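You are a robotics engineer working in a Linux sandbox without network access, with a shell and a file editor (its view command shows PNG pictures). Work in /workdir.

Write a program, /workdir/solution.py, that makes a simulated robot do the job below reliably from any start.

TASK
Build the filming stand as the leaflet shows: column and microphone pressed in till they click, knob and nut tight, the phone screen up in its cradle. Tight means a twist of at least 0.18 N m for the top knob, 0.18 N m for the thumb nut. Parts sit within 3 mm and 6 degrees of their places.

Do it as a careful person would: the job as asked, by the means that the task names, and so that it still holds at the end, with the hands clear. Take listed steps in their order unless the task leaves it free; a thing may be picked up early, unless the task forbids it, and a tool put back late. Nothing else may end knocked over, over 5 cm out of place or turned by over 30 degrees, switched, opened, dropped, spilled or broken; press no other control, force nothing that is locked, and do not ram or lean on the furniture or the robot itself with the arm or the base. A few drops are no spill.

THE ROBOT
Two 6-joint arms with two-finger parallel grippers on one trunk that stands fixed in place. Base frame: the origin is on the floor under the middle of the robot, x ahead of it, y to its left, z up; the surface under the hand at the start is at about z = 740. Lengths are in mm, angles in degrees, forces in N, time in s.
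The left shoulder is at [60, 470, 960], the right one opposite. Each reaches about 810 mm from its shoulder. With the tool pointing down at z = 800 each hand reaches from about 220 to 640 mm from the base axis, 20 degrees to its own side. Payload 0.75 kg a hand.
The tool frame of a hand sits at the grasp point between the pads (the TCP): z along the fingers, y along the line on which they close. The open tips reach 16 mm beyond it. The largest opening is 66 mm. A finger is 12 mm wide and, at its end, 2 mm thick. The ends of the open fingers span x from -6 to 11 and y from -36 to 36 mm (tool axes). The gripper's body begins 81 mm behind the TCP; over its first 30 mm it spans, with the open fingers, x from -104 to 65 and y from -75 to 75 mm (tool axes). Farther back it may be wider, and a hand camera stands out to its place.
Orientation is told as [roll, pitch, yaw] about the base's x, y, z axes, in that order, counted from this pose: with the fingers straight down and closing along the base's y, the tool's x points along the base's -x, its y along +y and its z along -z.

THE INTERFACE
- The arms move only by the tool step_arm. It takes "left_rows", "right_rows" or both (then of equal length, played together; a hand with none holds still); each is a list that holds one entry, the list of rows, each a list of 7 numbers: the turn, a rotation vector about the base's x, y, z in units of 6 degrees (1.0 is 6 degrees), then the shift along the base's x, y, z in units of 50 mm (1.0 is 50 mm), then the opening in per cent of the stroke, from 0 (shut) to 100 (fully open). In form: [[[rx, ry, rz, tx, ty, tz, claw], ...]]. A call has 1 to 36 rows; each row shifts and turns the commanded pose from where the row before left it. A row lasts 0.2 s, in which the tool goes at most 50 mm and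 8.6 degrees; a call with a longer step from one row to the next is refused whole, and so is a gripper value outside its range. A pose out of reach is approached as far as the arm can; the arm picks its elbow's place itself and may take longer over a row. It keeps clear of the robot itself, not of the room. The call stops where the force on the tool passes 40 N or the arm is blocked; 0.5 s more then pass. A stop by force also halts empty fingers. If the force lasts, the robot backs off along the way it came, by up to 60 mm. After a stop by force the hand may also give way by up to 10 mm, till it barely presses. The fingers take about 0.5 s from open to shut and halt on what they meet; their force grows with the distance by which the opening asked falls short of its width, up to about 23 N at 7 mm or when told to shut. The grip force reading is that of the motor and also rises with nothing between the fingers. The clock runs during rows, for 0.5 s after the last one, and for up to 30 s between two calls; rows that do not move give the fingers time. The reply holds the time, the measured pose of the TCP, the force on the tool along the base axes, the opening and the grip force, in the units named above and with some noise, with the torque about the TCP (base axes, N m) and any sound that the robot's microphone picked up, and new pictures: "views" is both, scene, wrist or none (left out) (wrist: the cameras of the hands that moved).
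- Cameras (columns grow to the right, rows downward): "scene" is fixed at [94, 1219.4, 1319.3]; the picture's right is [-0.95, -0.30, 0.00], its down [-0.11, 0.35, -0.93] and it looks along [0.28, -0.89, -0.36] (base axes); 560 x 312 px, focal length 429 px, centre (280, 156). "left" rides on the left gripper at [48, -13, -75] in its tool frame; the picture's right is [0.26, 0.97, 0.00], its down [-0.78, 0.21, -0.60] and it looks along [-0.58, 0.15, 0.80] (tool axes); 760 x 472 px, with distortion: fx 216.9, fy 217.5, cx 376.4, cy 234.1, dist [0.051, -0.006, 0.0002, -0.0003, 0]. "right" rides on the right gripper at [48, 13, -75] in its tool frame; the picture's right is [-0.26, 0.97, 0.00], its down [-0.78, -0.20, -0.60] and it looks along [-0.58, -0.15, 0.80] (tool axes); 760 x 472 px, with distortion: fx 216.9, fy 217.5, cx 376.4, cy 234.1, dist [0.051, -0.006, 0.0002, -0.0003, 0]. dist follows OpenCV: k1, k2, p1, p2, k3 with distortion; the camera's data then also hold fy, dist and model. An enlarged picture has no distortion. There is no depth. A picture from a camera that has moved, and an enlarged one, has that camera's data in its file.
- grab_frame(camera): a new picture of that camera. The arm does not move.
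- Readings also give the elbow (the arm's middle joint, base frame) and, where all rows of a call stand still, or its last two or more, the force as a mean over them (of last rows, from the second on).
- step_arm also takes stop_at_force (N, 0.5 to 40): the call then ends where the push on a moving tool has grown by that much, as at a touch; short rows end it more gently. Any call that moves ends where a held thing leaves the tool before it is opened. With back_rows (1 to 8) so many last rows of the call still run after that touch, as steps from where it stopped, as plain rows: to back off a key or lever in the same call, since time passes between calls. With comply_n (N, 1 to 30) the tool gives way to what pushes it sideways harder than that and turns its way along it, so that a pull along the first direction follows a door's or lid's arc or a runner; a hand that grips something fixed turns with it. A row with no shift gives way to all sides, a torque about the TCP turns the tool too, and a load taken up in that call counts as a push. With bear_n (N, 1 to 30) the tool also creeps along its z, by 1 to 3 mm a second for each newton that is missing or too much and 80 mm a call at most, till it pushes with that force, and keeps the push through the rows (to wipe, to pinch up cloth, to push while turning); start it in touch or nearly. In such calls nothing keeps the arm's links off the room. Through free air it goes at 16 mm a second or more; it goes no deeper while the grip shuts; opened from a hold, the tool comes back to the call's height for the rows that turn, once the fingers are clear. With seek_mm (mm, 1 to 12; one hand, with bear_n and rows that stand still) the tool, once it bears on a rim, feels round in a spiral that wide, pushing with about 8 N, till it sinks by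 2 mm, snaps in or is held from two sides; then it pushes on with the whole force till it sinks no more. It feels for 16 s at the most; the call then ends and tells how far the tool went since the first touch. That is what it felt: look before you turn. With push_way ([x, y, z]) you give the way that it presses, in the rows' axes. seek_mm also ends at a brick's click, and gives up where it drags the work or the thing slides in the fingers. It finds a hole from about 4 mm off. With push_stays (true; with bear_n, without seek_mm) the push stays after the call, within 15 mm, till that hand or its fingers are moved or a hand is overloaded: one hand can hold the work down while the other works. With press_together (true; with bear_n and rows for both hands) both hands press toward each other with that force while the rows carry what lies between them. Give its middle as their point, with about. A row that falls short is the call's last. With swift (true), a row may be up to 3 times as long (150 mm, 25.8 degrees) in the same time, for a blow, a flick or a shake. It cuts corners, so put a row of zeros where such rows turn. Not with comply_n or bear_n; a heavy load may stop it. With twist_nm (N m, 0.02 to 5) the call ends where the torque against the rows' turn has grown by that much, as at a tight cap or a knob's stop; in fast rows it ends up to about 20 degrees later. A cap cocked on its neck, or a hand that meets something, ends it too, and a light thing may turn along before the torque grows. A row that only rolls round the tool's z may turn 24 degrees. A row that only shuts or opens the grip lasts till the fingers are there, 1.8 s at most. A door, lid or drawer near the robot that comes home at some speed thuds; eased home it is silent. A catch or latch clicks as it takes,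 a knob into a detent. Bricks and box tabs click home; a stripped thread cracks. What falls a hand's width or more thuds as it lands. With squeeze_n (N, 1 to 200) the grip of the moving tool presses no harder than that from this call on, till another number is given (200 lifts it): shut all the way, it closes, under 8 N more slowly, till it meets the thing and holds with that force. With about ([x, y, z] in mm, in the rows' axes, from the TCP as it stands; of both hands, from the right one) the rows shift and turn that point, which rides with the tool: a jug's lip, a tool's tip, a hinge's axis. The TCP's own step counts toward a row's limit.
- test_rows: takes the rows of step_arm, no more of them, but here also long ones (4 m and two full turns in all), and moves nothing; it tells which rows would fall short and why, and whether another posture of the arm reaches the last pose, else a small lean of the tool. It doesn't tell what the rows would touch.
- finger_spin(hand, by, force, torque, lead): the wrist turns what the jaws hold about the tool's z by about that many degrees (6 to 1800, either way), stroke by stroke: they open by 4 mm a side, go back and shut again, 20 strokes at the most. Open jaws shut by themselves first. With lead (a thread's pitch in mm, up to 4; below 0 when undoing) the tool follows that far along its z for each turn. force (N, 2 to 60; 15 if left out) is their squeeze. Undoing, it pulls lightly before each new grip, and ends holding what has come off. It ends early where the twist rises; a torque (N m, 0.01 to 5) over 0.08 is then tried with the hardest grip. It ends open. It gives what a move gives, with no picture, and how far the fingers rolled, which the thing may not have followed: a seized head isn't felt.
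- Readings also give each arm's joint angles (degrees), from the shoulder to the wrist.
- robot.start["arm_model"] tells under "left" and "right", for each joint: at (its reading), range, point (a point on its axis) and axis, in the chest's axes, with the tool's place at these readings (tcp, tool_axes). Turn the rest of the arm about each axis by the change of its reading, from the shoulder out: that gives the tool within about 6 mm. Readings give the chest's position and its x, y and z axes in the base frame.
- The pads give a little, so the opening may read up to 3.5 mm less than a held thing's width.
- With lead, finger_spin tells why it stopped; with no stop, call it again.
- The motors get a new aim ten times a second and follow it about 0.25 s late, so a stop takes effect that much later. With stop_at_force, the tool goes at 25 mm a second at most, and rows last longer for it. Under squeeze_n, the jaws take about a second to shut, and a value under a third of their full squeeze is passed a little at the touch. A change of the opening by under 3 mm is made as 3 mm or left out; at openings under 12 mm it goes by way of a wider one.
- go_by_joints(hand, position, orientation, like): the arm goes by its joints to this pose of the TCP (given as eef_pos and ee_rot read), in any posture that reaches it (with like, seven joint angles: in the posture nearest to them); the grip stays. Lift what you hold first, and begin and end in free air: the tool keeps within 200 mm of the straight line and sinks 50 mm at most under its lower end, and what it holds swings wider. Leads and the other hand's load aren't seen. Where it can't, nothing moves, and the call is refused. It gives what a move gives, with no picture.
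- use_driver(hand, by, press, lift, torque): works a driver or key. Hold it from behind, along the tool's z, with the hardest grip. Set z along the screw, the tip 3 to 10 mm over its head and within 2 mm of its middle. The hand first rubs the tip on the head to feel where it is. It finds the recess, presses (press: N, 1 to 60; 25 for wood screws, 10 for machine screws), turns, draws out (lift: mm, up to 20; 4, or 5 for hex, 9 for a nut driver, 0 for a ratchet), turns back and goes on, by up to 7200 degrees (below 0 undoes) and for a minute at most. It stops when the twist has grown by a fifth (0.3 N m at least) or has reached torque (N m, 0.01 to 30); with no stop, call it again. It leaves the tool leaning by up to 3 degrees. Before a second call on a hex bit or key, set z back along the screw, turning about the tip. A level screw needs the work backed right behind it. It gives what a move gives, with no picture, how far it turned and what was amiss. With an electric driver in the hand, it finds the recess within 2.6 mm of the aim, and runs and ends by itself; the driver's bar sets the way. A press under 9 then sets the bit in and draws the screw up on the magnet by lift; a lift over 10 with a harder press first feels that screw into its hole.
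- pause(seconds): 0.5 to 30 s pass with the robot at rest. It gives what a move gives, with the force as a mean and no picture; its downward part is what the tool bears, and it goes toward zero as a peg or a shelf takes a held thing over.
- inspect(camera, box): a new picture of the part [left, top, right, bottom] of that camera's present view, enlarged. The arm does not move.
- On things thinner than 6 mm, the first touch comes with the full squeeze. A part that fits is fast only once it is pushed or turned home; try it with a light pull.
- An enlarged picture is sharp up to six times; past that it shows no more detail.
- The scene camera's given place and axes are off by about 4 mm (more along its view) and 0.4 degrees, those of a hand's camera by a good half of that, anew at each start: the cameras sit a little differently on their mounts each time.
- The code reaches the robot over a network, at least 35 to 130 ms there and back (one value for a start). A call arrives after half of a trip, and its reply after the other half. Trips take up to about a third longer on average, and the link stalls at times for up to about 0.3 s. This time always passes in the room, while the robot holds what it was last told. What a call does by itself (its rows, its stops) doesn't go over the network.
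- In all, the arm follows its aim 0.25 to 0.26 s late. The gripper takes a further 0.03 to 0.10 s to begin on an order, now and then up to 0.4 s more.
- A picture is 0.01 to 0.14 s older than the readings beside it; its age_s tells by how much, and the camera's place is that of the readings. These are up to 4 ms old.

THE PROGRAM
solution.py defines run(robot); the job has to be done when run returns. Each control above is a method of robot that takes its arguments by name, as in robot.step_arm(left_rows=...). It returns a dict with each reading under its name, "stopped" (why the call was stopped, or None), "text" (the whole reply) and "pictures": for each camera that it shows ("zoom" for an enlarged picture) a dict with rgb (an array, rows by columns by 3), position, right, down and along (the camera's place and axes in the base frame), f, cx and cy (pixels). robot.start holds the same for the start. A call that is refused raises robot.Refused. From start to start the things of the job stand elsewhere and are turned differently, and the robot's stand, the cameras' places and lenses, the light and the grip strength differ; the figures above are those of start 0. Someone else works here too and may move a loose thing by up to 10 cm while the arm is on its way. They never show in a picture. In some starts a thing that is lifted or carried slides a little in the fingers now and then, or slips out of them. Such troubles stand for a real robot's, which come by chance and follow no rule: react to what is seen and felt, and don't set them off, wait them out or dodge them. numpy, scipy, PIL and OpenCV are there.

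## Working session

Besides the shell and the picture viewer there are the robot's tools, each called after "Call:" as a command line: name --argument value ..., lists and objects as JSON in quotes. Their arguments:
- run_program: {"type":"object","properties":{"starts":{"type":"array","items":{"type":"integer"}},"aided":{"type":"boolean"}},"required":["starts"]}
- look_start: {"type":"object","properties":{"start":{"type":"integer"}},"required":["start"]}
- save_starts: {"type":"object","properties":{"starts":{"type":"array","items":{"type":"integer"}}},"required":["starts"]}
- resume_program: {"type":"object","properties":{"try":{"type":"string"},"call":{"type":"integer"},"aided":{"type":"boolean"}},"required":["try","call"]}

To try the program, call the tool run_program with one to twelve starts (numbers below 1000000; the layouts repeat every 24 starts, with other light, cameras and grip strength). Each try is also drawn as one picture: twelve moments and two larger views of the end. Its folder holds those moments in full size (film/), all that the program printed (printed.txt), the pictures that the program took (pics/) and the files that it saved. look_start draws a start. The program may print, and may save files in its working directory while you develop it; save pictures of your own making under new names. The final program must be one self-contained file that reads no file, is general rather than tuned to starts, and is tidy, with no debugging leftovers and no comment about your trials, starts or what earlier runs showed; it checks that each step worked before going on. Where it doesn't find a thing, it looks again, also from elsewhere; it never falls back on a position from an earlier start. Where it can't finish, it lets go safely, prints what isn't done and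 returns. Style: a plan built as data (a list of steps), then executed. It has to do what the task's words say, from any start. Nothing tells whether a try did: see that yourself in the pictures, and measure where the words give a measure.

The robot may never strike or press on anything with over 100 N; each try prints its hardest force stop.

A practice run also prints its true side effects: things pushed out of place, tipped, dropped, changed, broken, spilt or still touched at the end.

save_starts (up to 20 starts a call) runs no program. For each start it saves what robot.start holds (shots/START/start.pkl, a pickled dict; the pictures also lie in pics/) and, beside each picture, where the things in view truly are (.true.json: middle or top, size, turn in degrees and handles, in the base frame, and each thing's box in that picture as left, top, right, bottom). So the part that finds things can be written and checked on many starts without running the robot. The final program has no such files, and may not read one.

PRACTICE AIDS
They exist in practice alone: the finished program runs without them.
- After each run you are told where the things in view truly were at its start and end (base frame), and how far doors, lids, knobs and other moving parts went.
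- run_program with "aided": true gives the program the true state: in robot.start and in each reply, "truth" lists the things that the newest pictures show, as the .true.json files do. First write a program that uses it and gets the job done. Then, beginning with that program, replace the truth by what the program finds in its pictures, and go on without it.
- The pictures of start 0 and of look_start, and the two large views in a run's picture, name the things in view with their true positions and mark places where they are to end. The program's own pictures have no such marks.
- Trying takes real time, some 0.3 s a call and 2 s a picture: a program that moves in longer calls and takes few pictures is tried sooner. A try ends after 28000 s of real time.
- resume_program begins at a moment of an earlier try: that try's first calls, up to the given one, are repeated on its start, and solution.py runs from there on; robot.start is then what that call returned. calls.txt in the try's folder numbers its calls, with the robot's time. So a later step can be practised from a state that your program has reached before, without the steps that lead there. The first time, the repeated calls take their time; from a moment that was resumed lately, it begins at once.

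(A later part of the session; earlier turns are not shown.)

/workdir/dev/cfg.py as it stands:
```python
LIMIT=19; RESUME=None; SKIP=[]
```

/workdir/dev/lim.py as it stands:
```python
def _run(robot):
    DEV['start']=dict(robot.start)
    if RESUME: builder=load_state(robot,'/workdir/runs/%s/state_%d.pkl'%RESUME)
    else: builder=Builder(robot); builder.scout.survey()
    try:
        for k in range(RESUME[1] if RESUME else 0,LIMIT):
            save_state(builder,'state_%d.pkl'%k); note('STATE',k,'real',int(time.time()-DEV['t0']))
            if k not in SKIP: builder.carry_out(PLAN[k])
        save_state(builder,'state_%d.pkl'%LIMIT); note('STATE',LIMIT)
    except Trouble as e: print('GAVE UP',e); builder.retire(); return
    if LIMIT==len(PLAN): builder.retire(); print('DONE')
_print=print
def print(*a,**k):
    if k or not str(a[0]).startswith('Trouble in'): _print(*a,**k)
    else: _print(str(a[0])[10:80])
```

Call:
run_program --starts '[0,1,2,3,4,5,6,7,8,9,10,13]'

```text
start 0: the program ran to its end; ended at 2379 s after 1229 calls; force stops 0; side effects: none; picture: runs/031_start0/film.png
truly, at the start (base frame, mm): short spacer middle [423.0, 122.0, 773.0], turned -163.0 degrees; long spacer middle [383.0, 22.0, 783.0], turned -8.0 degrees; lamp yoke middle [625.0, 328.0, 754.0], turned 90.0 degrees; spot lamp middle [634.0, -249.0, 769.0], turned -109.0 degrees; spot lamp middle [630.0, -358.0, 769.0], turned -91.0 degrees; camera boom middle [503.0, 255.0, 774.0], turned 0.0 degrees; thick washer middle [544.0, -369.0, 750.0], turned 93.0 degrees; counterweight middle [503.0, -154.0, 752.0], turned 10.0 degrees; counterweight middle [551.0, -256.0, 752.0], turned -65.0 degrees; phone cradle middle [381.0, 343.0, 753.0], turned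 91.0 degrees; phone middle [425.0, -195.0, 762.0], turned -90.0 degrees; square column middle [567.0, -157.0, 759.0], turned -122.0 degrees; top knob middle [488.0, -359.0, 758.0], turned -180.0 degrees; thumb nut middle [395.0, -282.0, 754.0], turned 101.0 degrees; microphone middle [498.0, -300.0, 756.0], turned -12.0 degrees; stand base middle [500.0, 5.0, 767.0], turned -90.0 degrees
truly, at the end (base frame, mm): long spacer middle [556.0, 3.0, 903.0], turned -2.0 degrees; lamp yoke middle [527.0, 3.0, 857.0], turned -92.0 degrees; spot lamp middle [500.0, -91.0, 864.0], turned -58.0 degrees; spot lamp middle [505.0, 100.0, 864.0], turned 36.0 degrees; camera boom middle [536.0, 3.0, 968.0], turned -92.0 degrees; thick washer middle [556.0, 3.0, 960.0], turned 0.0 degrees; counterweight middle [611.0, 0.0, 974.0], turned -62.0 degrees; counterweight middle [611.0, 0.0, 962.0], turned -99.0 degrees; phone cradle middle [466.0, 6.0, 964.0], turned -93.0 degrees; phone middle [467.0, 6.0, 969.0], turned -93.0 degrees; top knob middle [556.0, 3.0, 977.0], turned -163.0 degrees; thumb nut middle [611.0, 0.0, 988.0], turned 32.0 degrees; microphone middle [556.0, -59.0, 799.0], turned 173.0 degrees
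 'fit boom': the left arm can't reach that far
 'fit lamp': the lamp is not where it was
DONE

start 1: the program ran to its end; ended at 3604 s after 1801 calls; force stops 0; side effects: none; picture: runs/031_start1/film.png
truly, at the start (base frame, mm): short spacer middle [319.0, 32.0, 773.0], turned -40.0 degrees; long spacer middle [591.0, -98.0, 783.0], turned 100.0 degrees; lamp yoke middle [548.0, 117.0, 754.0], turned -90.0 degrees; spot lamp middle [608.0, -306.0, 769.0], turned 72.0 degrees; spot lamp middle [532.0, -475.0, 769.0], turned -120.0 degrees; camera boom middle [453.0, 105.0, 774.0], turned 0.0 degrees; thick washer middle [588.0, -446.0, 750.0], turned -93.0 degrees; counterweight middle [315.0, -517.0, 752.0], turned 70.0 degrees; counterweight middle [450.0, -446.0, 752.0], turned -103.0 degrees; phone cradle middle [357.0, 193.0, 753.0], turned 48.0 degrees; phone middle [375.0, -345.0, 762.0], turned -90.0 degrees; square column middle [470.0, -312.0, 761.0], turned -121.0 degrees; top knob middle [505.0, -372.0, 758.0], turned 85.0 degrees; thumb nut middle [402.0, -502.0, 754.0], turned 153.0 degrees; microphone middle [311.0, -480.0, 753.0], turned 57.0 degrees; stand base middle [450.0, -145.0, 767.0], turned -90.0 degrees
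truly, at the end (base frame, mm): short spacer middle [503.0, -138.0, 822.0], turned -2.0 degrees; long spacer middle [503.0, -138.0, 903.0], turned 87.0 degrees; lamp yoke middle [474.0, -137.0, 857.0], turned -92.0 degrees; spot lamp middle [452.0, -41.0, 864.0], turned -13.0 degrees; spot lamp middle [446.0, -232.0, 864.0], turned -117.0 degrees; camera boom middle [483.0, -137.0, 968.0], turned -94.0 degrees; thick washer middle [504.0, -139.0, 960.0], turned 65.0 degrees; counterweight middle [558.0, -142.0, 962.0], turned -124.0 degrees; counterweight middle [558.0, -141.0, 974.0], turned 178.0 degrees; phone cradle middle [413.0, -133.0, 964.0], turned 86.0 degrees; phone middle [373.0, -339.0, 762.0], turned -90.0 degrees; square column middle [503.0, -138.0, 869.0], turned -91.0 degrees; top knob middle [503.0, -138.0, 977.0], turned -123.0 degrees; thumb nut middle [558.0, -142.0, 988.0], turned -50.0 degrees; microphone middle [502.0, -200.0, 799.0], turned 44.0 degrees
 'tighten knob': the knob doesn't get tight
 'tighten nut': the nut doesn't get tight
 'tighten nut': the right arm was stopped (stopped in row 19 (right ha
 'tighten nut': the nut doesn't get tight
 'fit cradle': the left arm was stopped (stopped in row 3 (left hand):
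 'fit cradle': the cradle is nowhere to be seen
 'fit cradle': the cradle is nowhere to be seen
 'fit cradle': the cradle is nowhere to be seen
 'fit cradle': the cradle is nowhere to be seen
 'fit cradle': the cradle is nowhere to be seen
GAVE UP 'fit cradle' failed again and again

start 2: the program ran to its end; ended at 2063 s after 1041 calls; force stops 0; side effects: none; picture: runs/031_start2/film.png
truly, at the start (base frame, mm): short spacer middle [573.0, 138.0, 773.0], turned 82.0 degrees; long spacer middle [338.0, 178.0, 783.0], turned 176.0 degrees; lamp yoke middle [579.0, 327.0, 754.0], turned 77.0 degrees; spot lamp middle [546.0, -203.0, 769.0], turned 20.0 degrees; spot lamp middle [583.0, -295.0, 769.0], turned 26.0 degrees; camera boom middle [453.0, 305.0, 774.0], turned 0.0 degrees; thick washer middle [316.0, -223.0, 750.0], turned 23.0 degrees; counterweight middle [447.0, -99.0, 752.0], turned -114.0 degrees; counterweight middle [441.0, -172.0, 752.0], turned 11.0 degrees; phone cradle middle [352.0, 344.0, 753.0], turned 87.0 degrees; phone middle [375.0, -145.0, 762.0], turned -90.0 degrees; square column middle [439.0, -234.0, 759.0], turned -143.0 degrees; top knob middle [475.0, -307.0, 758.0], turned -90.0 degrees; thumb nut middle [414.0, -294.0, 754.0], turned 76.0 degrees; microphone middle [500.0, -116.0, 759.0], turned -19.0 degrees; stand base middle [450.0, 55.0, 767.0], turned -90.0 degrees
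truly, at the end (base frame, mm): short spacer middle [504.0, 53.0, 822.0], turned -179.0 degrees; long spacer middle [504.0, 53.0, 903.0], turned -92.0 degrees; lamp yoke middle [476.0, 53.0, 857.0], turned -91.0 degrees; spot lamp middle [449.0, -42.0, 864.0], turned 17.0 degrees; spot lamp middle [453.0, 149.0, 864.0], turned -115.0 degrees; camera boom middle [484.0, 54.0, 968.0], turned -93.0 degrees; thick washer middle [505.0, 53.0, 960.0], turned -39.0 degrees; counterweight middle [560.0, 50.0, 962.0], turned -147.0 degrees; counterweight middle [560.0, 50.0, 974.0], turned -80.0 degrees; phone cradle middle [415.0, 57.0, 964.0], turned -93.0 degrees; phone middle [415.0, 56.0, 969.0], turned -93.0 degrees; top knob middle [504.0, 53.0, 977.0], turned 137.0 degrees; thumb nut middle [559.0, 50.0, 988.0], turned -27.0 degrees; microphone middle [504.0, -9.0, 799.0], turned -176.0 degrees
 'tighten knob': the knob is not down on its seat
 'fit weight': the right arm was stopped (stopped in row 4 (right hand
DONE

start 3: the program ran to its end; ended at 1885 s after 924 calls; force stops 0; side effects: none; picture: runs/031_start3/film.png
truly, at the start (base frame, mm): short spacer middle [313.0, 120.0, 773.0], turned 174.0 degrees; long spacer middle [534.0, -27.0, 783.0], turned -154.0 degrees; lamp yoke middle [498.0, 217.0, 754.0], turned -90.0 degrees; spot lamp middle [533.0, -435.0, 769.0], turned 173.0 degrees; spot lamp middle [305.0, -352.0, 769.0], turned 61.0 degrees; camera boom middle [402.0, 278.0, 774.0], turned -4.0 degrees; thick washer middle [428.0, -299.0, 750.0], turned 9.0 degrees; counterweight middle [548.0, -267.0, 752.0], turned -99.0 degrees; counterweight middle [272.0, -437.0, 752.0], turned -43.0 degrees; phone cradle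 middle [315.0, 270.0, 753.0], turned -90.0 degrees; phone middle [325.0, -245.0, 762.0], turned -90.0 degrees; square column middle [482.0, -239.0, 759.0], turned 106.0 degrees; top knob middle [451.0, -425.0, 758.0], turned -31.0 degrees; thumb nut middle [374.0, -391.0, 754.0], turned -71.0 degrees; microphone middle [564.0, -340.0, 753.0], turned 95.0 degrees; stand base middle [400.0, -45.0, 767.0], turned -90.0 degrees
truly, at the end (base frame, mm): short spacer middle [457.0, -39.0, 822.0], turned -178.0 degrees; long spacer middle [457.0, -39.0, 903.0], turned -179.0 degrees; lamp yoke middle [428.0, -39.0, 857.0], turned -89.0 degrees; spot lamp middle [405.0, -136.0, 864.0], turned -6.0 degrees; spot lamp middle [401.0, 56.0, 864.0], turned -36.0 degrees; camera boom middle [437.0, -39.0, 968.0], turned -88.0 degrees; thick washer middle [457.0, -39.0, 960.0], turned 151.0 degrees; counterweight middle [511.0, -37.0, 974.0], turned -149.0 degrees; counterweight middle [511.0, -37.0, 962.0], turned 110.0 degrees; phone cradle middle [367.0, -41.0, 964.0], turned 92.0 degrees; phone middle [366.0, -40.0, 969.0], turned -88.0 degrees; square column middle [457.0, -39.0, 869.0], turned -178.0 degrees; top knob middle [457.0, -39.0, 977.0], turned 150.0 degrees; thumb nut middle [512.0, -37.0, 988.0], turned 10.0 degrees; microphone middle [459.0, -101.0, 799.0], turned -85.0 degrees
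 'tighten nut': the right arm can't reach that far
DONE

start 4: the program ran to its end; ended at 2384 s after 1213 calls; force stops 0; side effects: none; picture: runs/031_start4/film.png
truly, at the start (base frame, mm): short spacer middle [334.0, 139.0, 773.0], turned 156.0 degrees; long spacer middle [443.0, 343.0, 783.0], turned -41.0 degrees; lamp yoke middle [585.0, 303.0, 754.0], turned 57.0 degrees; spot lamp middle [584.0, -289.0, 769.0], turned 24.0 degrees; spot lamp middle [534.0, -433.0, 769.0], turned 117.0 degrees; camera boom middle [453.0, 205.0, 774.0], turned 0.0 degrees; thick washer middle [514.0, -342.0, 750.0], turned -3.0 degrees; counterweight middle [518.0, -203.0, 752.0], turned 8.0 degrees; counterweight middle [512.0, -290.0, 752.0], turned -93.0 degrees; phone cradle middle [331.0, 285.0, 753.0], turned 104.0 degrees; phone middle [375.0, -245.0, 762.0], turned -90.0 degrees; square column middle [598.0, -371.0, 758.0], turned -36.0 degrees; top knob middle [452.0, -377.0, 758.0], turned -141.0 degrees; thumb nut middle [448.0, -208.0, 754.0], turned -92.0 degrees; microphone middle [281.0, -398.0, 750.0], turned 18.0 degrees; stand base middle [450.0, -45.0, 767.0], turned -90.0 degrees
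truly, at the end (base frame, mm): short spacer middle [506.0, -44.0, 822.0], turned 177.0 degrees; long spacer middle [506.0, -44.0, 903.0], turned -3.0 degrees; lamp yoke middle [478.0, -42.0, 857.0], turned -93.0 degrees; spot lamp middle [458.0, 55.0, 864.0], turned -52.0 degrees; spot lamp middle [448.0, -136.0, 864.0], turned 123.0 degrees; camera boom middle [486.0, -43.0, 968.0], turned -94.0 degrees; thick washer middle [507.0, -44.0, 960.0], turned 121.0 degrees; counterweight middle [561.0, -47.0, 974.0], turned -103.0 degrees; counterweight middle [561.0, -47.0, 962.0], turned -172.0 degrees; phone cradle middle [417.0, -37.0, 964.0], turned -94.0 degrees; phone middle [417.0, -37.0, 969.0], turned -94.0 degrees; square column middle [506.0, -44.0, 869.0], turned 178.0 degrees; top knob middle [506.0, -44.0, 977.0], turned 157.0 degrees; thumb nut middle [561.0, -48.0, 988.0], turned 176.0 degrees; microphone middle [505.0, -106.0, 799.0], turned 55.0 degrees
 'fit column': the right arm was stopped (stopped in row 6 (right hand
 'fit weight': the right arm was stopped (stopped in row 7 (right hand
 'tighten nut': the right arm was stopped (stopped in row 18 (right ha
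DONE

start 5: the program ran to its end; ended at 2409 s after 1157 calls; force stops 0; side effects: rig right on the floor; picture: runs/031_start5/film.png
truly, at the start (base frame, mm): short spacer middle [374.0, 70.0, 773.0], turned 76.0 degrees; long spacer middle [366.0, -52.0, 783.0], turned -90.0 degrees; lamp yoke middle [579.0, 403.0, 754.0], turned 89.0 degrees; spot lamp middle [601.0, -178.0, 769.0], turned 124.0 degrees; spot lamp middle [533.0, -265.0, 769.0], turned -66.0 degrees; camera boom middle [503.0, 305.0, 774.0], turned 0.0 degrees; thick washer middle [637.0, -327.0, 750.0], turned 88.0 degrees; counterweight middle [525.0, -100.0, 752.0], turned -90.0 degrees; counterweight middle [525.0, -175.0, 752.0], turned -90.0 degrees; phone cradle middle [371.0, 224.0, 753.0], turned 93.0 degrees; phone middle [425.0, -145.0, 762.0], turned -90.0 degrees; square column middle [665.0, -161.0, 757.0], turned 17.0 degrees; top knob middle [384.0, -257.0, 758.0], turned 94.0 degrees; thumb nut middle [374.0, -334.0, 754.0], turned -124.0 degrees; microphone middle [476.0, -296.0, 756.0], turned -76.0 degrees; stand base middle [500.0, 55.0, 767.0], turned -90.0 degrees
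truly, at the end (base frame, mm): short spacer middle [557.0, 51.0, 822.0], turned 90.0 degrees; long spacer middle [557.0, 52.0, 903.0], turned -1.0 degrees; lamp yoke middle [528.0, 51.0, 857.0], turned -90.0 degrees; spot lamp middle [503.0, -44.0, 864.0], turned -141.0 degrees; spot lamp middle [422.0, -524.0, 20.0], turned 120.0 degrees; camera boom middle [537.0, 52.0, 968.0], turned -91.0 degrees; thick washer middle [557.0, 51.0, 960.0], turned 52.0 degrees; counterweight middle [526.0, -102.0, 752.0], turned -90.0 degrees; counterweight middle [526.0, -177.0, 752.0], turned -90.0 degrees; phone cradle middle [372.0, 222.0, 753.0], turned 93.0 degrees; phone middle [426.0, -147.0, 762.0], turned -90.0 degrees; square column middle [557.0, 51.0, 869.0], turned -180.0 degrees; top knob middle [557.0, 51.0, 977.0], turned -86.0 degrees; thumb nut middle [375.0, -336.0, 754.0], turned -124.0 degrees; microphone middle [556.0, -11.0, 799.0], turned -125.0 degrees
 'fit lamp': the left arm was stopped (stopped in row 12 (left hand): 
 'fit lamp': the lamp is nowhere to be seen
 'fit lamp': the lamp is nowhere to be seen
 'fit lamp': the lamp is nowhere to be seen
 'fit lamp': the lamp is nowhere to be seen
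 'fit lamp': the lamp is nowhere to be seen
GAVE UP 'fit lamp' failed again and again

start 6: the program ran to its end; ended at 2260 s after 1095 calls; force stops 0; side effects: none; picture: runs/031_start6/film.png
truly, at the start (base frame, mm): short spacer middle [459.0, 386.0, 773.0], turned -119.0 degrees; long spacer middle [570.0, 7.0, 783.0], turned -100.0 degrees; lamp yoke middle [548.0, 267.0, 754.0], turned -90.0 degrees; spot lamp middle [552.0, -388.0, 769.0], turned 44.0 degrees; spot lamp middle [584.0, -309.0, 769.0], turned 116.0 degrees; camera boom middle [449.0, 205.0, 774.0], turned -4.0 degrees; thick washer middle [322.0, -178.0, 750.0], turned 54.0 degrees; counterweight middle [441.0, -163.0, 752.0], turned 173.0 degrees; counterweight middle [447.0, -270.0, 752.0], turned 151.0 degrees; phone cradle middle [338.0, 247.0, 753.0], turned -68.0 degrees; phone middle [375.0, -195.0, 762.0], turned -90.0 degrees; square column middle [493.0, -210.0, 759.0], turned 107.0 degrees; top knob middle [460.0, -340.0, 758.0], turned -67.0 degrees; thumb nut middle [520.0, -154.0, 754.0], turned 80.0 degrees; microphone middle [384.0, -321.0, 756.0], turned -18.0 degrees; stand base middle [450.0, 5.0, 767.0], turned -90.0 degrees
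truly, at the end (base frame, mm): short spacer middle [523.0, 7.0, 822.0], turned -16.0 degrees; long spacer middle [522.0, 6.0, 903.0], turned -107.0 degrees; lamp yoke middle [494.0, 14.0, 857.0], turned -105.0 degrees; spot lamp middle [495.0, 113.0, 864.0], turned 10.0 degrees; spot lamp middle [446.0, -73.0, 864.0], turned 99.0 degrees; camera boom middle [503.0, 12.0, 968.0], turned -108.0 degrees; thick washer middle [522.0, 7.0, 960.0], turned 36.0 degrees; counterweight middle [575.0, -10.0, 974.0], turned 57.0 degrees; counterweight middle [575.0, -11.0, 962.0], turned 73.0 degrees; phone cradle middle [436.0, 34.0, 964.0], turned -107.0 degrees; phone middle [436.0, 34.0, 969.0], turned -107.0 degrees; square column middle [522.0, 6.0, 869.0], turned -105.0 degrees; top knob middle [522.0, 6.0, 977.0], turned 135.0 degrees; thumb nut middle [575.0, -10.0, 988.0], turned 61.0 degrees; microphone middle [506.0, -53.0, 799.0], turned -123.0 degrees
 'tighten knob': the left arm was stopped (stopped in row 27 (left han
 'fit lamp': the right arm was stopped (stopped in row 7 (right hand):
 'fit cradle': the cradle is not between the fingers
DONE

start 7: the program ran to its end; ended at 1982 s after 1022 calls; force stops 0; side effects: none; picture: runs/031_start7/film.png
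truly, at the start (base frame, mm): short spacer middle [629.0, -83.0, 773.0], turned 8.0 degrees; long spacer middle [429.0, 189.0, 783.0], turned -86.0 degrees; lamp yoke middle [643.0, 171.0, 754.0], turned -84.0 degrees; spot lamp middle [637.0, -392.0, 769.0], turned -16.0 degrees; spot lamp middle [580.0, -476.0, 769.0], turned 151.0 degrees; camera boom middle [520.0, 229.0, 774.0], turned 11.0 degrees; thick washer middle [452.0, -388.0, 750.0], turned 23.0 degrees; counterweight middle [499.0, -256.0, 752.0], turned 133.0 degrees; counterweight middle [491.0, -322.0, 752.0], turned 167.0 degrees; phone cradle middle [385.0, 287.0, 753.0], turned -79.0 degrees; phone middle [425.0, -295.0, 762.0], turned -90.0 degrees; square column middle [615.0, -260.0, 859.0], turned -90.0 degrees; top knob middle [562.0, -369.0, 758.0], turned -4.0 degrees; thumb nut middle [370.0, -465.0, 754.0], turned 11.0 degrees; microphone middle [385.0, -413.0, 756.0], turned 145.0 degrees; stand base middle [500.0, -95.0, 767.0], turned -90.0 degrees
truly, at the end (base frame, mm): short spacer middle [554.0, -97.0, 822.0], turned 89.0 degrees; long spacer middle [554.0, -97.0, 903.0], turned 88.0 degrees; lamp yoke middle [525.0, -97.0, 857.0], turned -91.0 degrees; spot lamp middle [499.0, -193.0, 864.0], turned 25.0 degrees; spot lamp middle [501.0, -1.0, 864.0], turned 79.0 degrees; camera boom middle [534.0, -96.0, 968.0], turned -93.0 degrees; thick washer middle [554.0, -97.0, 960.0], turned -103.0 degrees; counterweight middle [608.0, -100.0, 962.0], turned 19.0 degrees; counterweight middle [609.0, -100.0, 974.0], turned 67.0 degrees; phone cradle middle [464.0, -92.0, 964.0], turned -94.0 degrees; phone middle [464.0, -92.0, 969.0], turned -93.0 degrees; square column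 middle [554.0, -97.0, 869.0], turned -91.0 degrees; top knob middle [554.0, -97.0, 977.0], turned -100.0 degrees; thumb nut middle [609.0, -100.0, 988.0], turned 7.0 degrees; microphone middle [553.0, -159.0, 799.0], turned 171.0 degrees
DONE

start 8: the program ran to its end; ended at 2293 s after 1120 calls; force stops 0; side effects: none; picture: runs/031_start8/film.png
truly, at the start (base frame, mm): short spacer middle [373.0, 193.0, 773.0], turned 100.0 degrees; long spacer middle [660.0, 120.0, 783.0], turned 179.0 degrees; lamp yoke middle [598.0, 267.0, 754.0], turned -90.0 degrees; spot lamp middle [584.0, -224.0, 769.0], turned 71.0 degrees; spot lamp middle [594.0, -291.0, 769.0], turned 43.0 degrees; camera boom middle [503.0, 255.0, 774.0], turned 0.0 degrees; thick washer middle [622.0, -380.0, 750.0], turned -97.0 degrees; counterweight middle [503.0, -169.0, 752.0], turned 5.0 degrees; counterweight middle [517.0, -243.0, 752.0], turned 1.0 degrees; phone cradle middle [415.0, 320.0, 753.0], turned -90.0 degrees; phone middle [425.0, -195.0, 762.0], turned -90.0 degrees; square column middle [475.0, -307.0, 759.0], turned 98.0 degrees; top knob middle [552.0, -366.0, 758.0], turned 5.0 degrees; thumb nut middle [359.0, -145.0, 752.0], turned -159.0 degrees; microphone middle [349.0, -325.0, 752.0], turned -51.0 degrees; stand base middle [500.0, 5.0, 767.0], turned -90.0 degrees
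truly, at the end (base frame, mm): short spacer middle [560.0, -1.0, 822.0], turned 86.0 degrees; long spacer middle [560.0, -1.0, 903.0], turned 175.0 degrees; lamp yoke middle [531.0, 1.0, 857.0], turned -93.0 degrees; spot lamp middle [512.0, 97.0, 864.0], turned 98.0 degrees; spot lamp middle [500.0, -93.0, 864.0], turned 40.0 degrees; camera boom middle [540.0, 1.0, 968.0], turned -95.0 degrees; thick washer middle [560.0, -1.0, 960.0], turned -145.0 degrees; counterweight middle [615.0, -6.0, 974.0], turned -71.0 degrees; counterweight middle [615.0, -6.0, 962.0], turned -36.0 degrees; phone cradle middle [470.0, 7.0, 964.0], turned -95.0 degrees; phone middle [471.0, 6.0, 969.0], turned -96.0 degrees; top knob middle [560.0, -1.0, 977.0], turned -165.0 degrees; thumb nut middle [615.0, -6.0, 988.0], turned 15.0 degrees; microphone middle [557.0, -63.0, 799.0], turned 63.0 degrees
 'fit boom': the boom is not where it was
DONE

start 9: the program ran to its end; ended at 2647 s after 1258 calls; force stops 0; side effects: none; picture: runs/031_start9/film.png
truly, at the start (base frame, mm): short spacer middle [394.0, 295.0, 773.0], turned 92.0 degrees; long spacer middle [543.0, -47.0, 783.0], turned -83.0 degrees; lamp yoke middle [556.0, 329.0, 754.0], turned 14.0 degrees; spot lamp middle [557.0, -316.0, 769.0], turned 83.0 degrees; spot lamp middle [545.0, -390.0, 769.0], turned -153.0 degrees; camera boom middle [555.0, 134.0, 774.0], turned 173.0 degrees; thick washer middle [497.0, -305.0, 750.0], turned 141.0 degrees; counterweight middle [425.0, -150.0, 752.0], turned -90.0 degrees; counterweight middle [413.0, -223.0, 752.0], turned 165.0 degrees; phone cradle middle [315.0, 320.0, 753.0], turned -90.0 degrees; phone middle [325.0, -195.0, 762.0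], turned -90.0 degrees; square column middle [560.0, -179.0, 758.0], turned 5.0 degrees; top knob middle [463.0, -358.0, 758.0], turned 165.0 degrees; thumb nut middle [356.0, -327.0, 754.0], turned -10.0 degrees; microphone middle [426.0, -280.0, 756.0], turned -24.0 degrees; stand base middle [400.0, 5.0, 767.0], turned -90.0 degrees
truly, at the end (base frame, mm): short spacer middle [463.0, -4.0, 822.0], turned 175.0 degrees; long spacer middle [463.0, -4.0, 903.0], turned -96.0 degrees; lamp yoke middle [434.0, -1.0, 857.0], turned -95.0 degrees; spot lamp middle [400.0, -94.0, 864.0], turned -105.0 degrees; spot lamp middle [419.0, 96.0, 864.0], turned 6.0 degrees; camera boom middle [443.0, -1.0, 968.0], turned -97.0 degrees; thick washer middle [463.0, -4.0, 960.0], turned -120.0 degrees; counterweight middle [517.0, -10.0, 974.0], turned -171.0 degrees; counterweight middle [517.0, -10.0, 962.0], turned 30.0 degrees; phone cradle middle [374.0, 7.0, 964.0], turned 84.0 degrees; phone middle [374.0, 7.0, 969.0], turned -96.0 degrees; square column middle [463.0, -4.0, 869.0], turned 176.0 degrees; top knob middle [463.0, -4.0, 977.0], turned 4.0 degrees; thumb nut middle [517.0, -10.0, 988.0], turned 14.0 degrees; microphone middle [458.0, -66.0, 799.0], turned -88.0 degrees
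 'press column': the column didn't click
 'fit washer': the right arm can't reach that far
 'fit weight': there is no free way for the right arm
 'fit weight': there is no free way for the right arm
 'tighten nut': the right arm was stopped (stopped in row 12 (right ha
 'tighten nut': the nut is not down on its seat
DONE

start 10: the program ran to its end; ended at 512 s after 224 calls; force stops 0; side effects: none; picture: runs/031_start10/film.png
truly, at the start (base frame, mm): short spacer middle [594.0, 90.0, 773.0], turned 100.0 degrees; long spacer middle [570.0, 42.0, 783.0], turned 7.0 degrees; lamp yoke middle [605.0, 297.0, 754.0], turned -3.0 degrees; spot lamp middle [469.0, -232.0, 769.0], turned -4.0 degrees; spot lamp middle [397.0, -299.0, 769.0], turned 60.0 degrees; camera boom middle [453.0, 255.0, 774.0], turned 0.0 degrees; thick washer middle [511.0, -305.0, 750.0], turned -167.0 degrees; counterweight middle [419.0, -369.0, 752.0], turned 68.0 degrees; counterweight middle [318.0, -308.0, 752.0], turned -24.0 degrees; phone cradle middle [360.0, 209.0, 753.0], turned 66.0 degrees; phone middle [375.0, -195.0, 762.0], turned -90.0 degrees; square column middle [523.0, -169.0, 759.0], turned -104.0 degrees; top knob middle [569.0, -305.0, 758.0], turned 41.0 degrees; thumb nut middle [613.0, -241.0, 754.0], turned -3.0 degrees; microphone middle [538.0, -377.0, 756.0], turned 110.0 degrees; stand base middle [450.0, 5.0, 767.0], turned -90.0 degrees
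truly, at the end (base frame, mm): short spacer middle [594.0, 90.0, 773.0], turned 100.0 degrees; long spacer middle [587.0, 486.0, 777.0], turned 60.0 degrees; lamp yoke middle [605.0, 297.0, 754.0], turned -3.0 degrees; spot lamp middle [469.0, -232.0, 769.0], turned -4.0 degrees; spot lamp middle [397.0, -299.0, 769.0], turned 60.0 degrees; camera boom middle [453.0, 255.0, 774.0], turned 0.0 degrees; thick washer middle [511.0, -305.0, 750.0], turned -167.0 degrees; counterweight middle [419.0, -369.0, 752.0], turned 68.0 degrees; counterweight middle [318.0, -308.0, 752.0], turned -24.0 degrees; phone cradle middle [360.0, 209.0, 753.0], turned 66.0 degrees; phone middle [375.0, -195.0, 762.0], turned -90.0 degrees; square column middle [523.0, -169.0, 759.0], turned -104.0 degrees; top knob middle [569.0, -305.0, 758.0], turned 41.0 degrees; thumb nut middle [613.0, -241.0, 754.0], turned -3.0 degrees; microphone middle [539.0, -377.0, 756.0], turned 59.0 degrees
 'fit column': no hand can bring the column to its place
 'fit column': no hand can bring the column to its place
 'fit column': no hand can bring the column to its place
 'fit column': no hand can bring the column to its place
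 'fit column': no hand can bring the column to its place
 'fit column': no hand can bring the column to its place
GAVE UP 'fit column' failed again and again

start 13: the program ran to its end; ended at 2102 s after 1053 calls; force stops 0; side effects: none; picture: runs/031_start13/film.png
truly, at the start (base frame, mm): short spacer middle [465.0, 205.0, 773.0], turned -90.0 degrees; long spacer middle [425.0, -55.0, 783.0], turned -7.0 degrees; lamp yoke middle [668.0, 258.0, 754.0], turned 90.0 degrees; spot lamp middle [701.0, -217.0, 769.0], turned 152.0 degrees; spot lamp middle [654.0, -368.0, 769.0], turned 119.0 degrees; camera boom middle [553.0, 255.0, 774.0], turned 0.0 degrees; thick washer middle [575.0, -295.0, 750.0], turned -90.0 degrees; counterweight middle [579.0, -163.0, 752.0], turned -127.0 degrees; counterweight middle [575.0, -225.0, 752.0], turned -90.0 degrees; phone cradle middle [443.0, 411.0, 753.0], turned 117.0 degrees; phone middle [475.0, -195.0, 762.0], turned -90.0 degrees; square column middle [440.0, -370.0, 756.0], turned -54.0 degrees; top knob middle [630.0, -280.0, 758.0], turned -82.0 degrees; thumb nut middle [439.0, -293.0, 754.0], turned 67.0 degrees; microphone middle [517.0, -293.0, 756.0], turned 11.0 degrees; stand base middle [550.0, 5.0, 767.0], turned -90.0 degrees
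truly, at the end (base frame, mm): short spacer middle [607.0, 5.0, 822.0], turned 0.0 degrees; long spacer middle [607.0, 4.0, 903.0], turned -1.0 degrees; lamp yoke middle [578.0, 6.0, 857.0], turned -92.0 degrees; spot lamp middle [550.0, -89.0, 864.0], turned -126.0 degrees; spot lamp middle [673.0, -367.0, 765.0], turned 83.0 degrees; camera boom middle [587.0, 5.0, 968.0], turned -92.0 degrees; thick washer middle [606.0, 5.0, 960.0], turned -116.0 degrees; counterweight middle [580.0, -163.0, 752.0], turned -127.0 degrees; counterweight middle [576.0, -225.0, 752.0], turned -90.0 degrees; phone cradle middle [444.0, 411.0, 753.0], turned 118.0 degrees; phone middle [476.0, -195.0, 762.0], turned -90.0 degrees; square column middle [607.0, 5.0, 869.0], turned -180.0 degrees; top knob middle [607.0, 5.0, 977.0], turned -141.0 degrees; thumb nut middle [440.0, -293.0, 754.0], turned 67.0 degrees; microphone middle [607.0, -57.0, 799.0], turned -130.0 degrees
 'fit column': the right arm was stopped (stopped in row 7 (right hand
 'fit long spacer': the left arm was stopped (stopped in row 5 (left h
 'fit boom': the boom doesn't show clearly over its seat
 'fit lamp': the right arm was stopped (stopped in row 7 (right hand):
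 'fit lamp': no hand can bring the lamp to its place
 'fit lamp': no hand can bring the lamp to its place
 'fit lamp': no hand can bring the lamp to its place
 'fit lamp': no hand can bring the lamp to its place
 'fit lamp': no hand can bring the lamp to its place
 'fit lamp': no hand can bring the lamp to its place
GAVE UP 'fit lamp' failed again and again
```

```bash
cd /workdir; tail -3 /tmp/mon.txt; ls; ls src dev; wc -l src/*.py; cat lg.sh; cat dv.sh; cat build.sh
```

```text
15:24:04 0.05 364 1
15:24:34 0.03 364 1
15:25:04 0.02 367 1
__pycache__
build.sh
dev
dv.sh
lg.sh
old
pics
runs
shots
solution.py
src
start0
dev:
a3.py
ba1.pkl
ba1.py
ba2.pkl
ba2.py
c2.py
cache_0.pkl
cache_1.pkl
cache_13.pkl
cache_4.pkl
cache_5.pkl
cache_7.pkl
cache_8.pkl
cache_9.pkl
cal1.py
cfg.py
common.py
e1.py
e2.py
e3.py
ed.py
err1.py
err2.py
f1.py
found_0.pkl
found_1.pkl
found_13.pkl
found_4.pkl
found_5.pkl
found_7.pkl
found_8.pkl
found_9.pkl
fs.py
g1.py
g2.py
g3.py
grav.py
grav2.py
hook.py
hook_rec.py
k1.py
k2.py
k3.py
kp.py
leaf.py
leaf_a.png
leaf_b.png
leaf_b2.png
lf.py
lf2.py
lf3.py
lib0.py
lib1.py
lim.py
m1.py
mock.py
o2.py
ortho.py
p1.py
p2.py
plat.py
prep.py
pshapes.py
s1.py
scenes.png
sheet.png
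sheet.py
snaps.py
st.py
tab.py
thaw.py
x1.py
x2.py
x3.py
x4.py
x5.py
x6.py
x7.py
x8.py
x9.py

src:
a_geom.py
b_parts.py
c_vision.py
d_kin.py
e_arm.py
f_mat.py
g_room.py
h_search.py
i_grasp.py
j_scout.py
k_fitting.py
l_builder.py
m_plan.py
   301 src/a_geom.py
   171 src/b_parts.py
   205 src/c_vision.py
    65 src/d_kin.py
   317 src/e_arm.py
    78 src/f_mat.py
   180 src/g_room.py
   188 src/h_search.py
   235 src/i_grasp.py
   165 src/j_scout.py
   126 src/k_fitting.py
   376 src/l_builder.py
    62 src/m_plan.py
  2469 total
#!/bin/bash
# usage: lg.sh RUN_startS [from call] [to call] [exclude regex]
grep -v "stock_up\|^  File\|^    \S\|^     *[~^]\|Traceback" /workdir/runs/$1/log.txt | awk -v a=${2:-0} -v b=${3:-99999} '$1+0>=a && $1+0<=b' | grep -Ev "${4:-zzzz}" | tr -s ' ' | sed 's/\[ /[/g; s/ \]/]/g' | cut -c1-${W:-190}
#!/bin/bash
# usage: dv.sh LIMIT [RUN K] [skip list]
cd /workdir; if [ -n "$2" ] && [ "$2" != - ]; then R="('$2',$3)"; else R=None; fi
echo "LIMIT=$1; RESUME=$R; SKIP=[$4]" > dev/cfg.py; ./build.sh dev/hook.py dev/cfg.py dev/lim.py $5
#!/bin/bash
# usage: build.sh [extra files]
cd /workdir; python3 - "$@" <<'PY'
import sys,glob
open('solution.py','w').write('\n\n'.join(open(f).read().rstrip('\n')+'\n' for f in sorted(glob.glob('src/*.py'))+sys.argv[1:]))
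PY
python3 -m py_compile solution.py && wc -l solution.py
```

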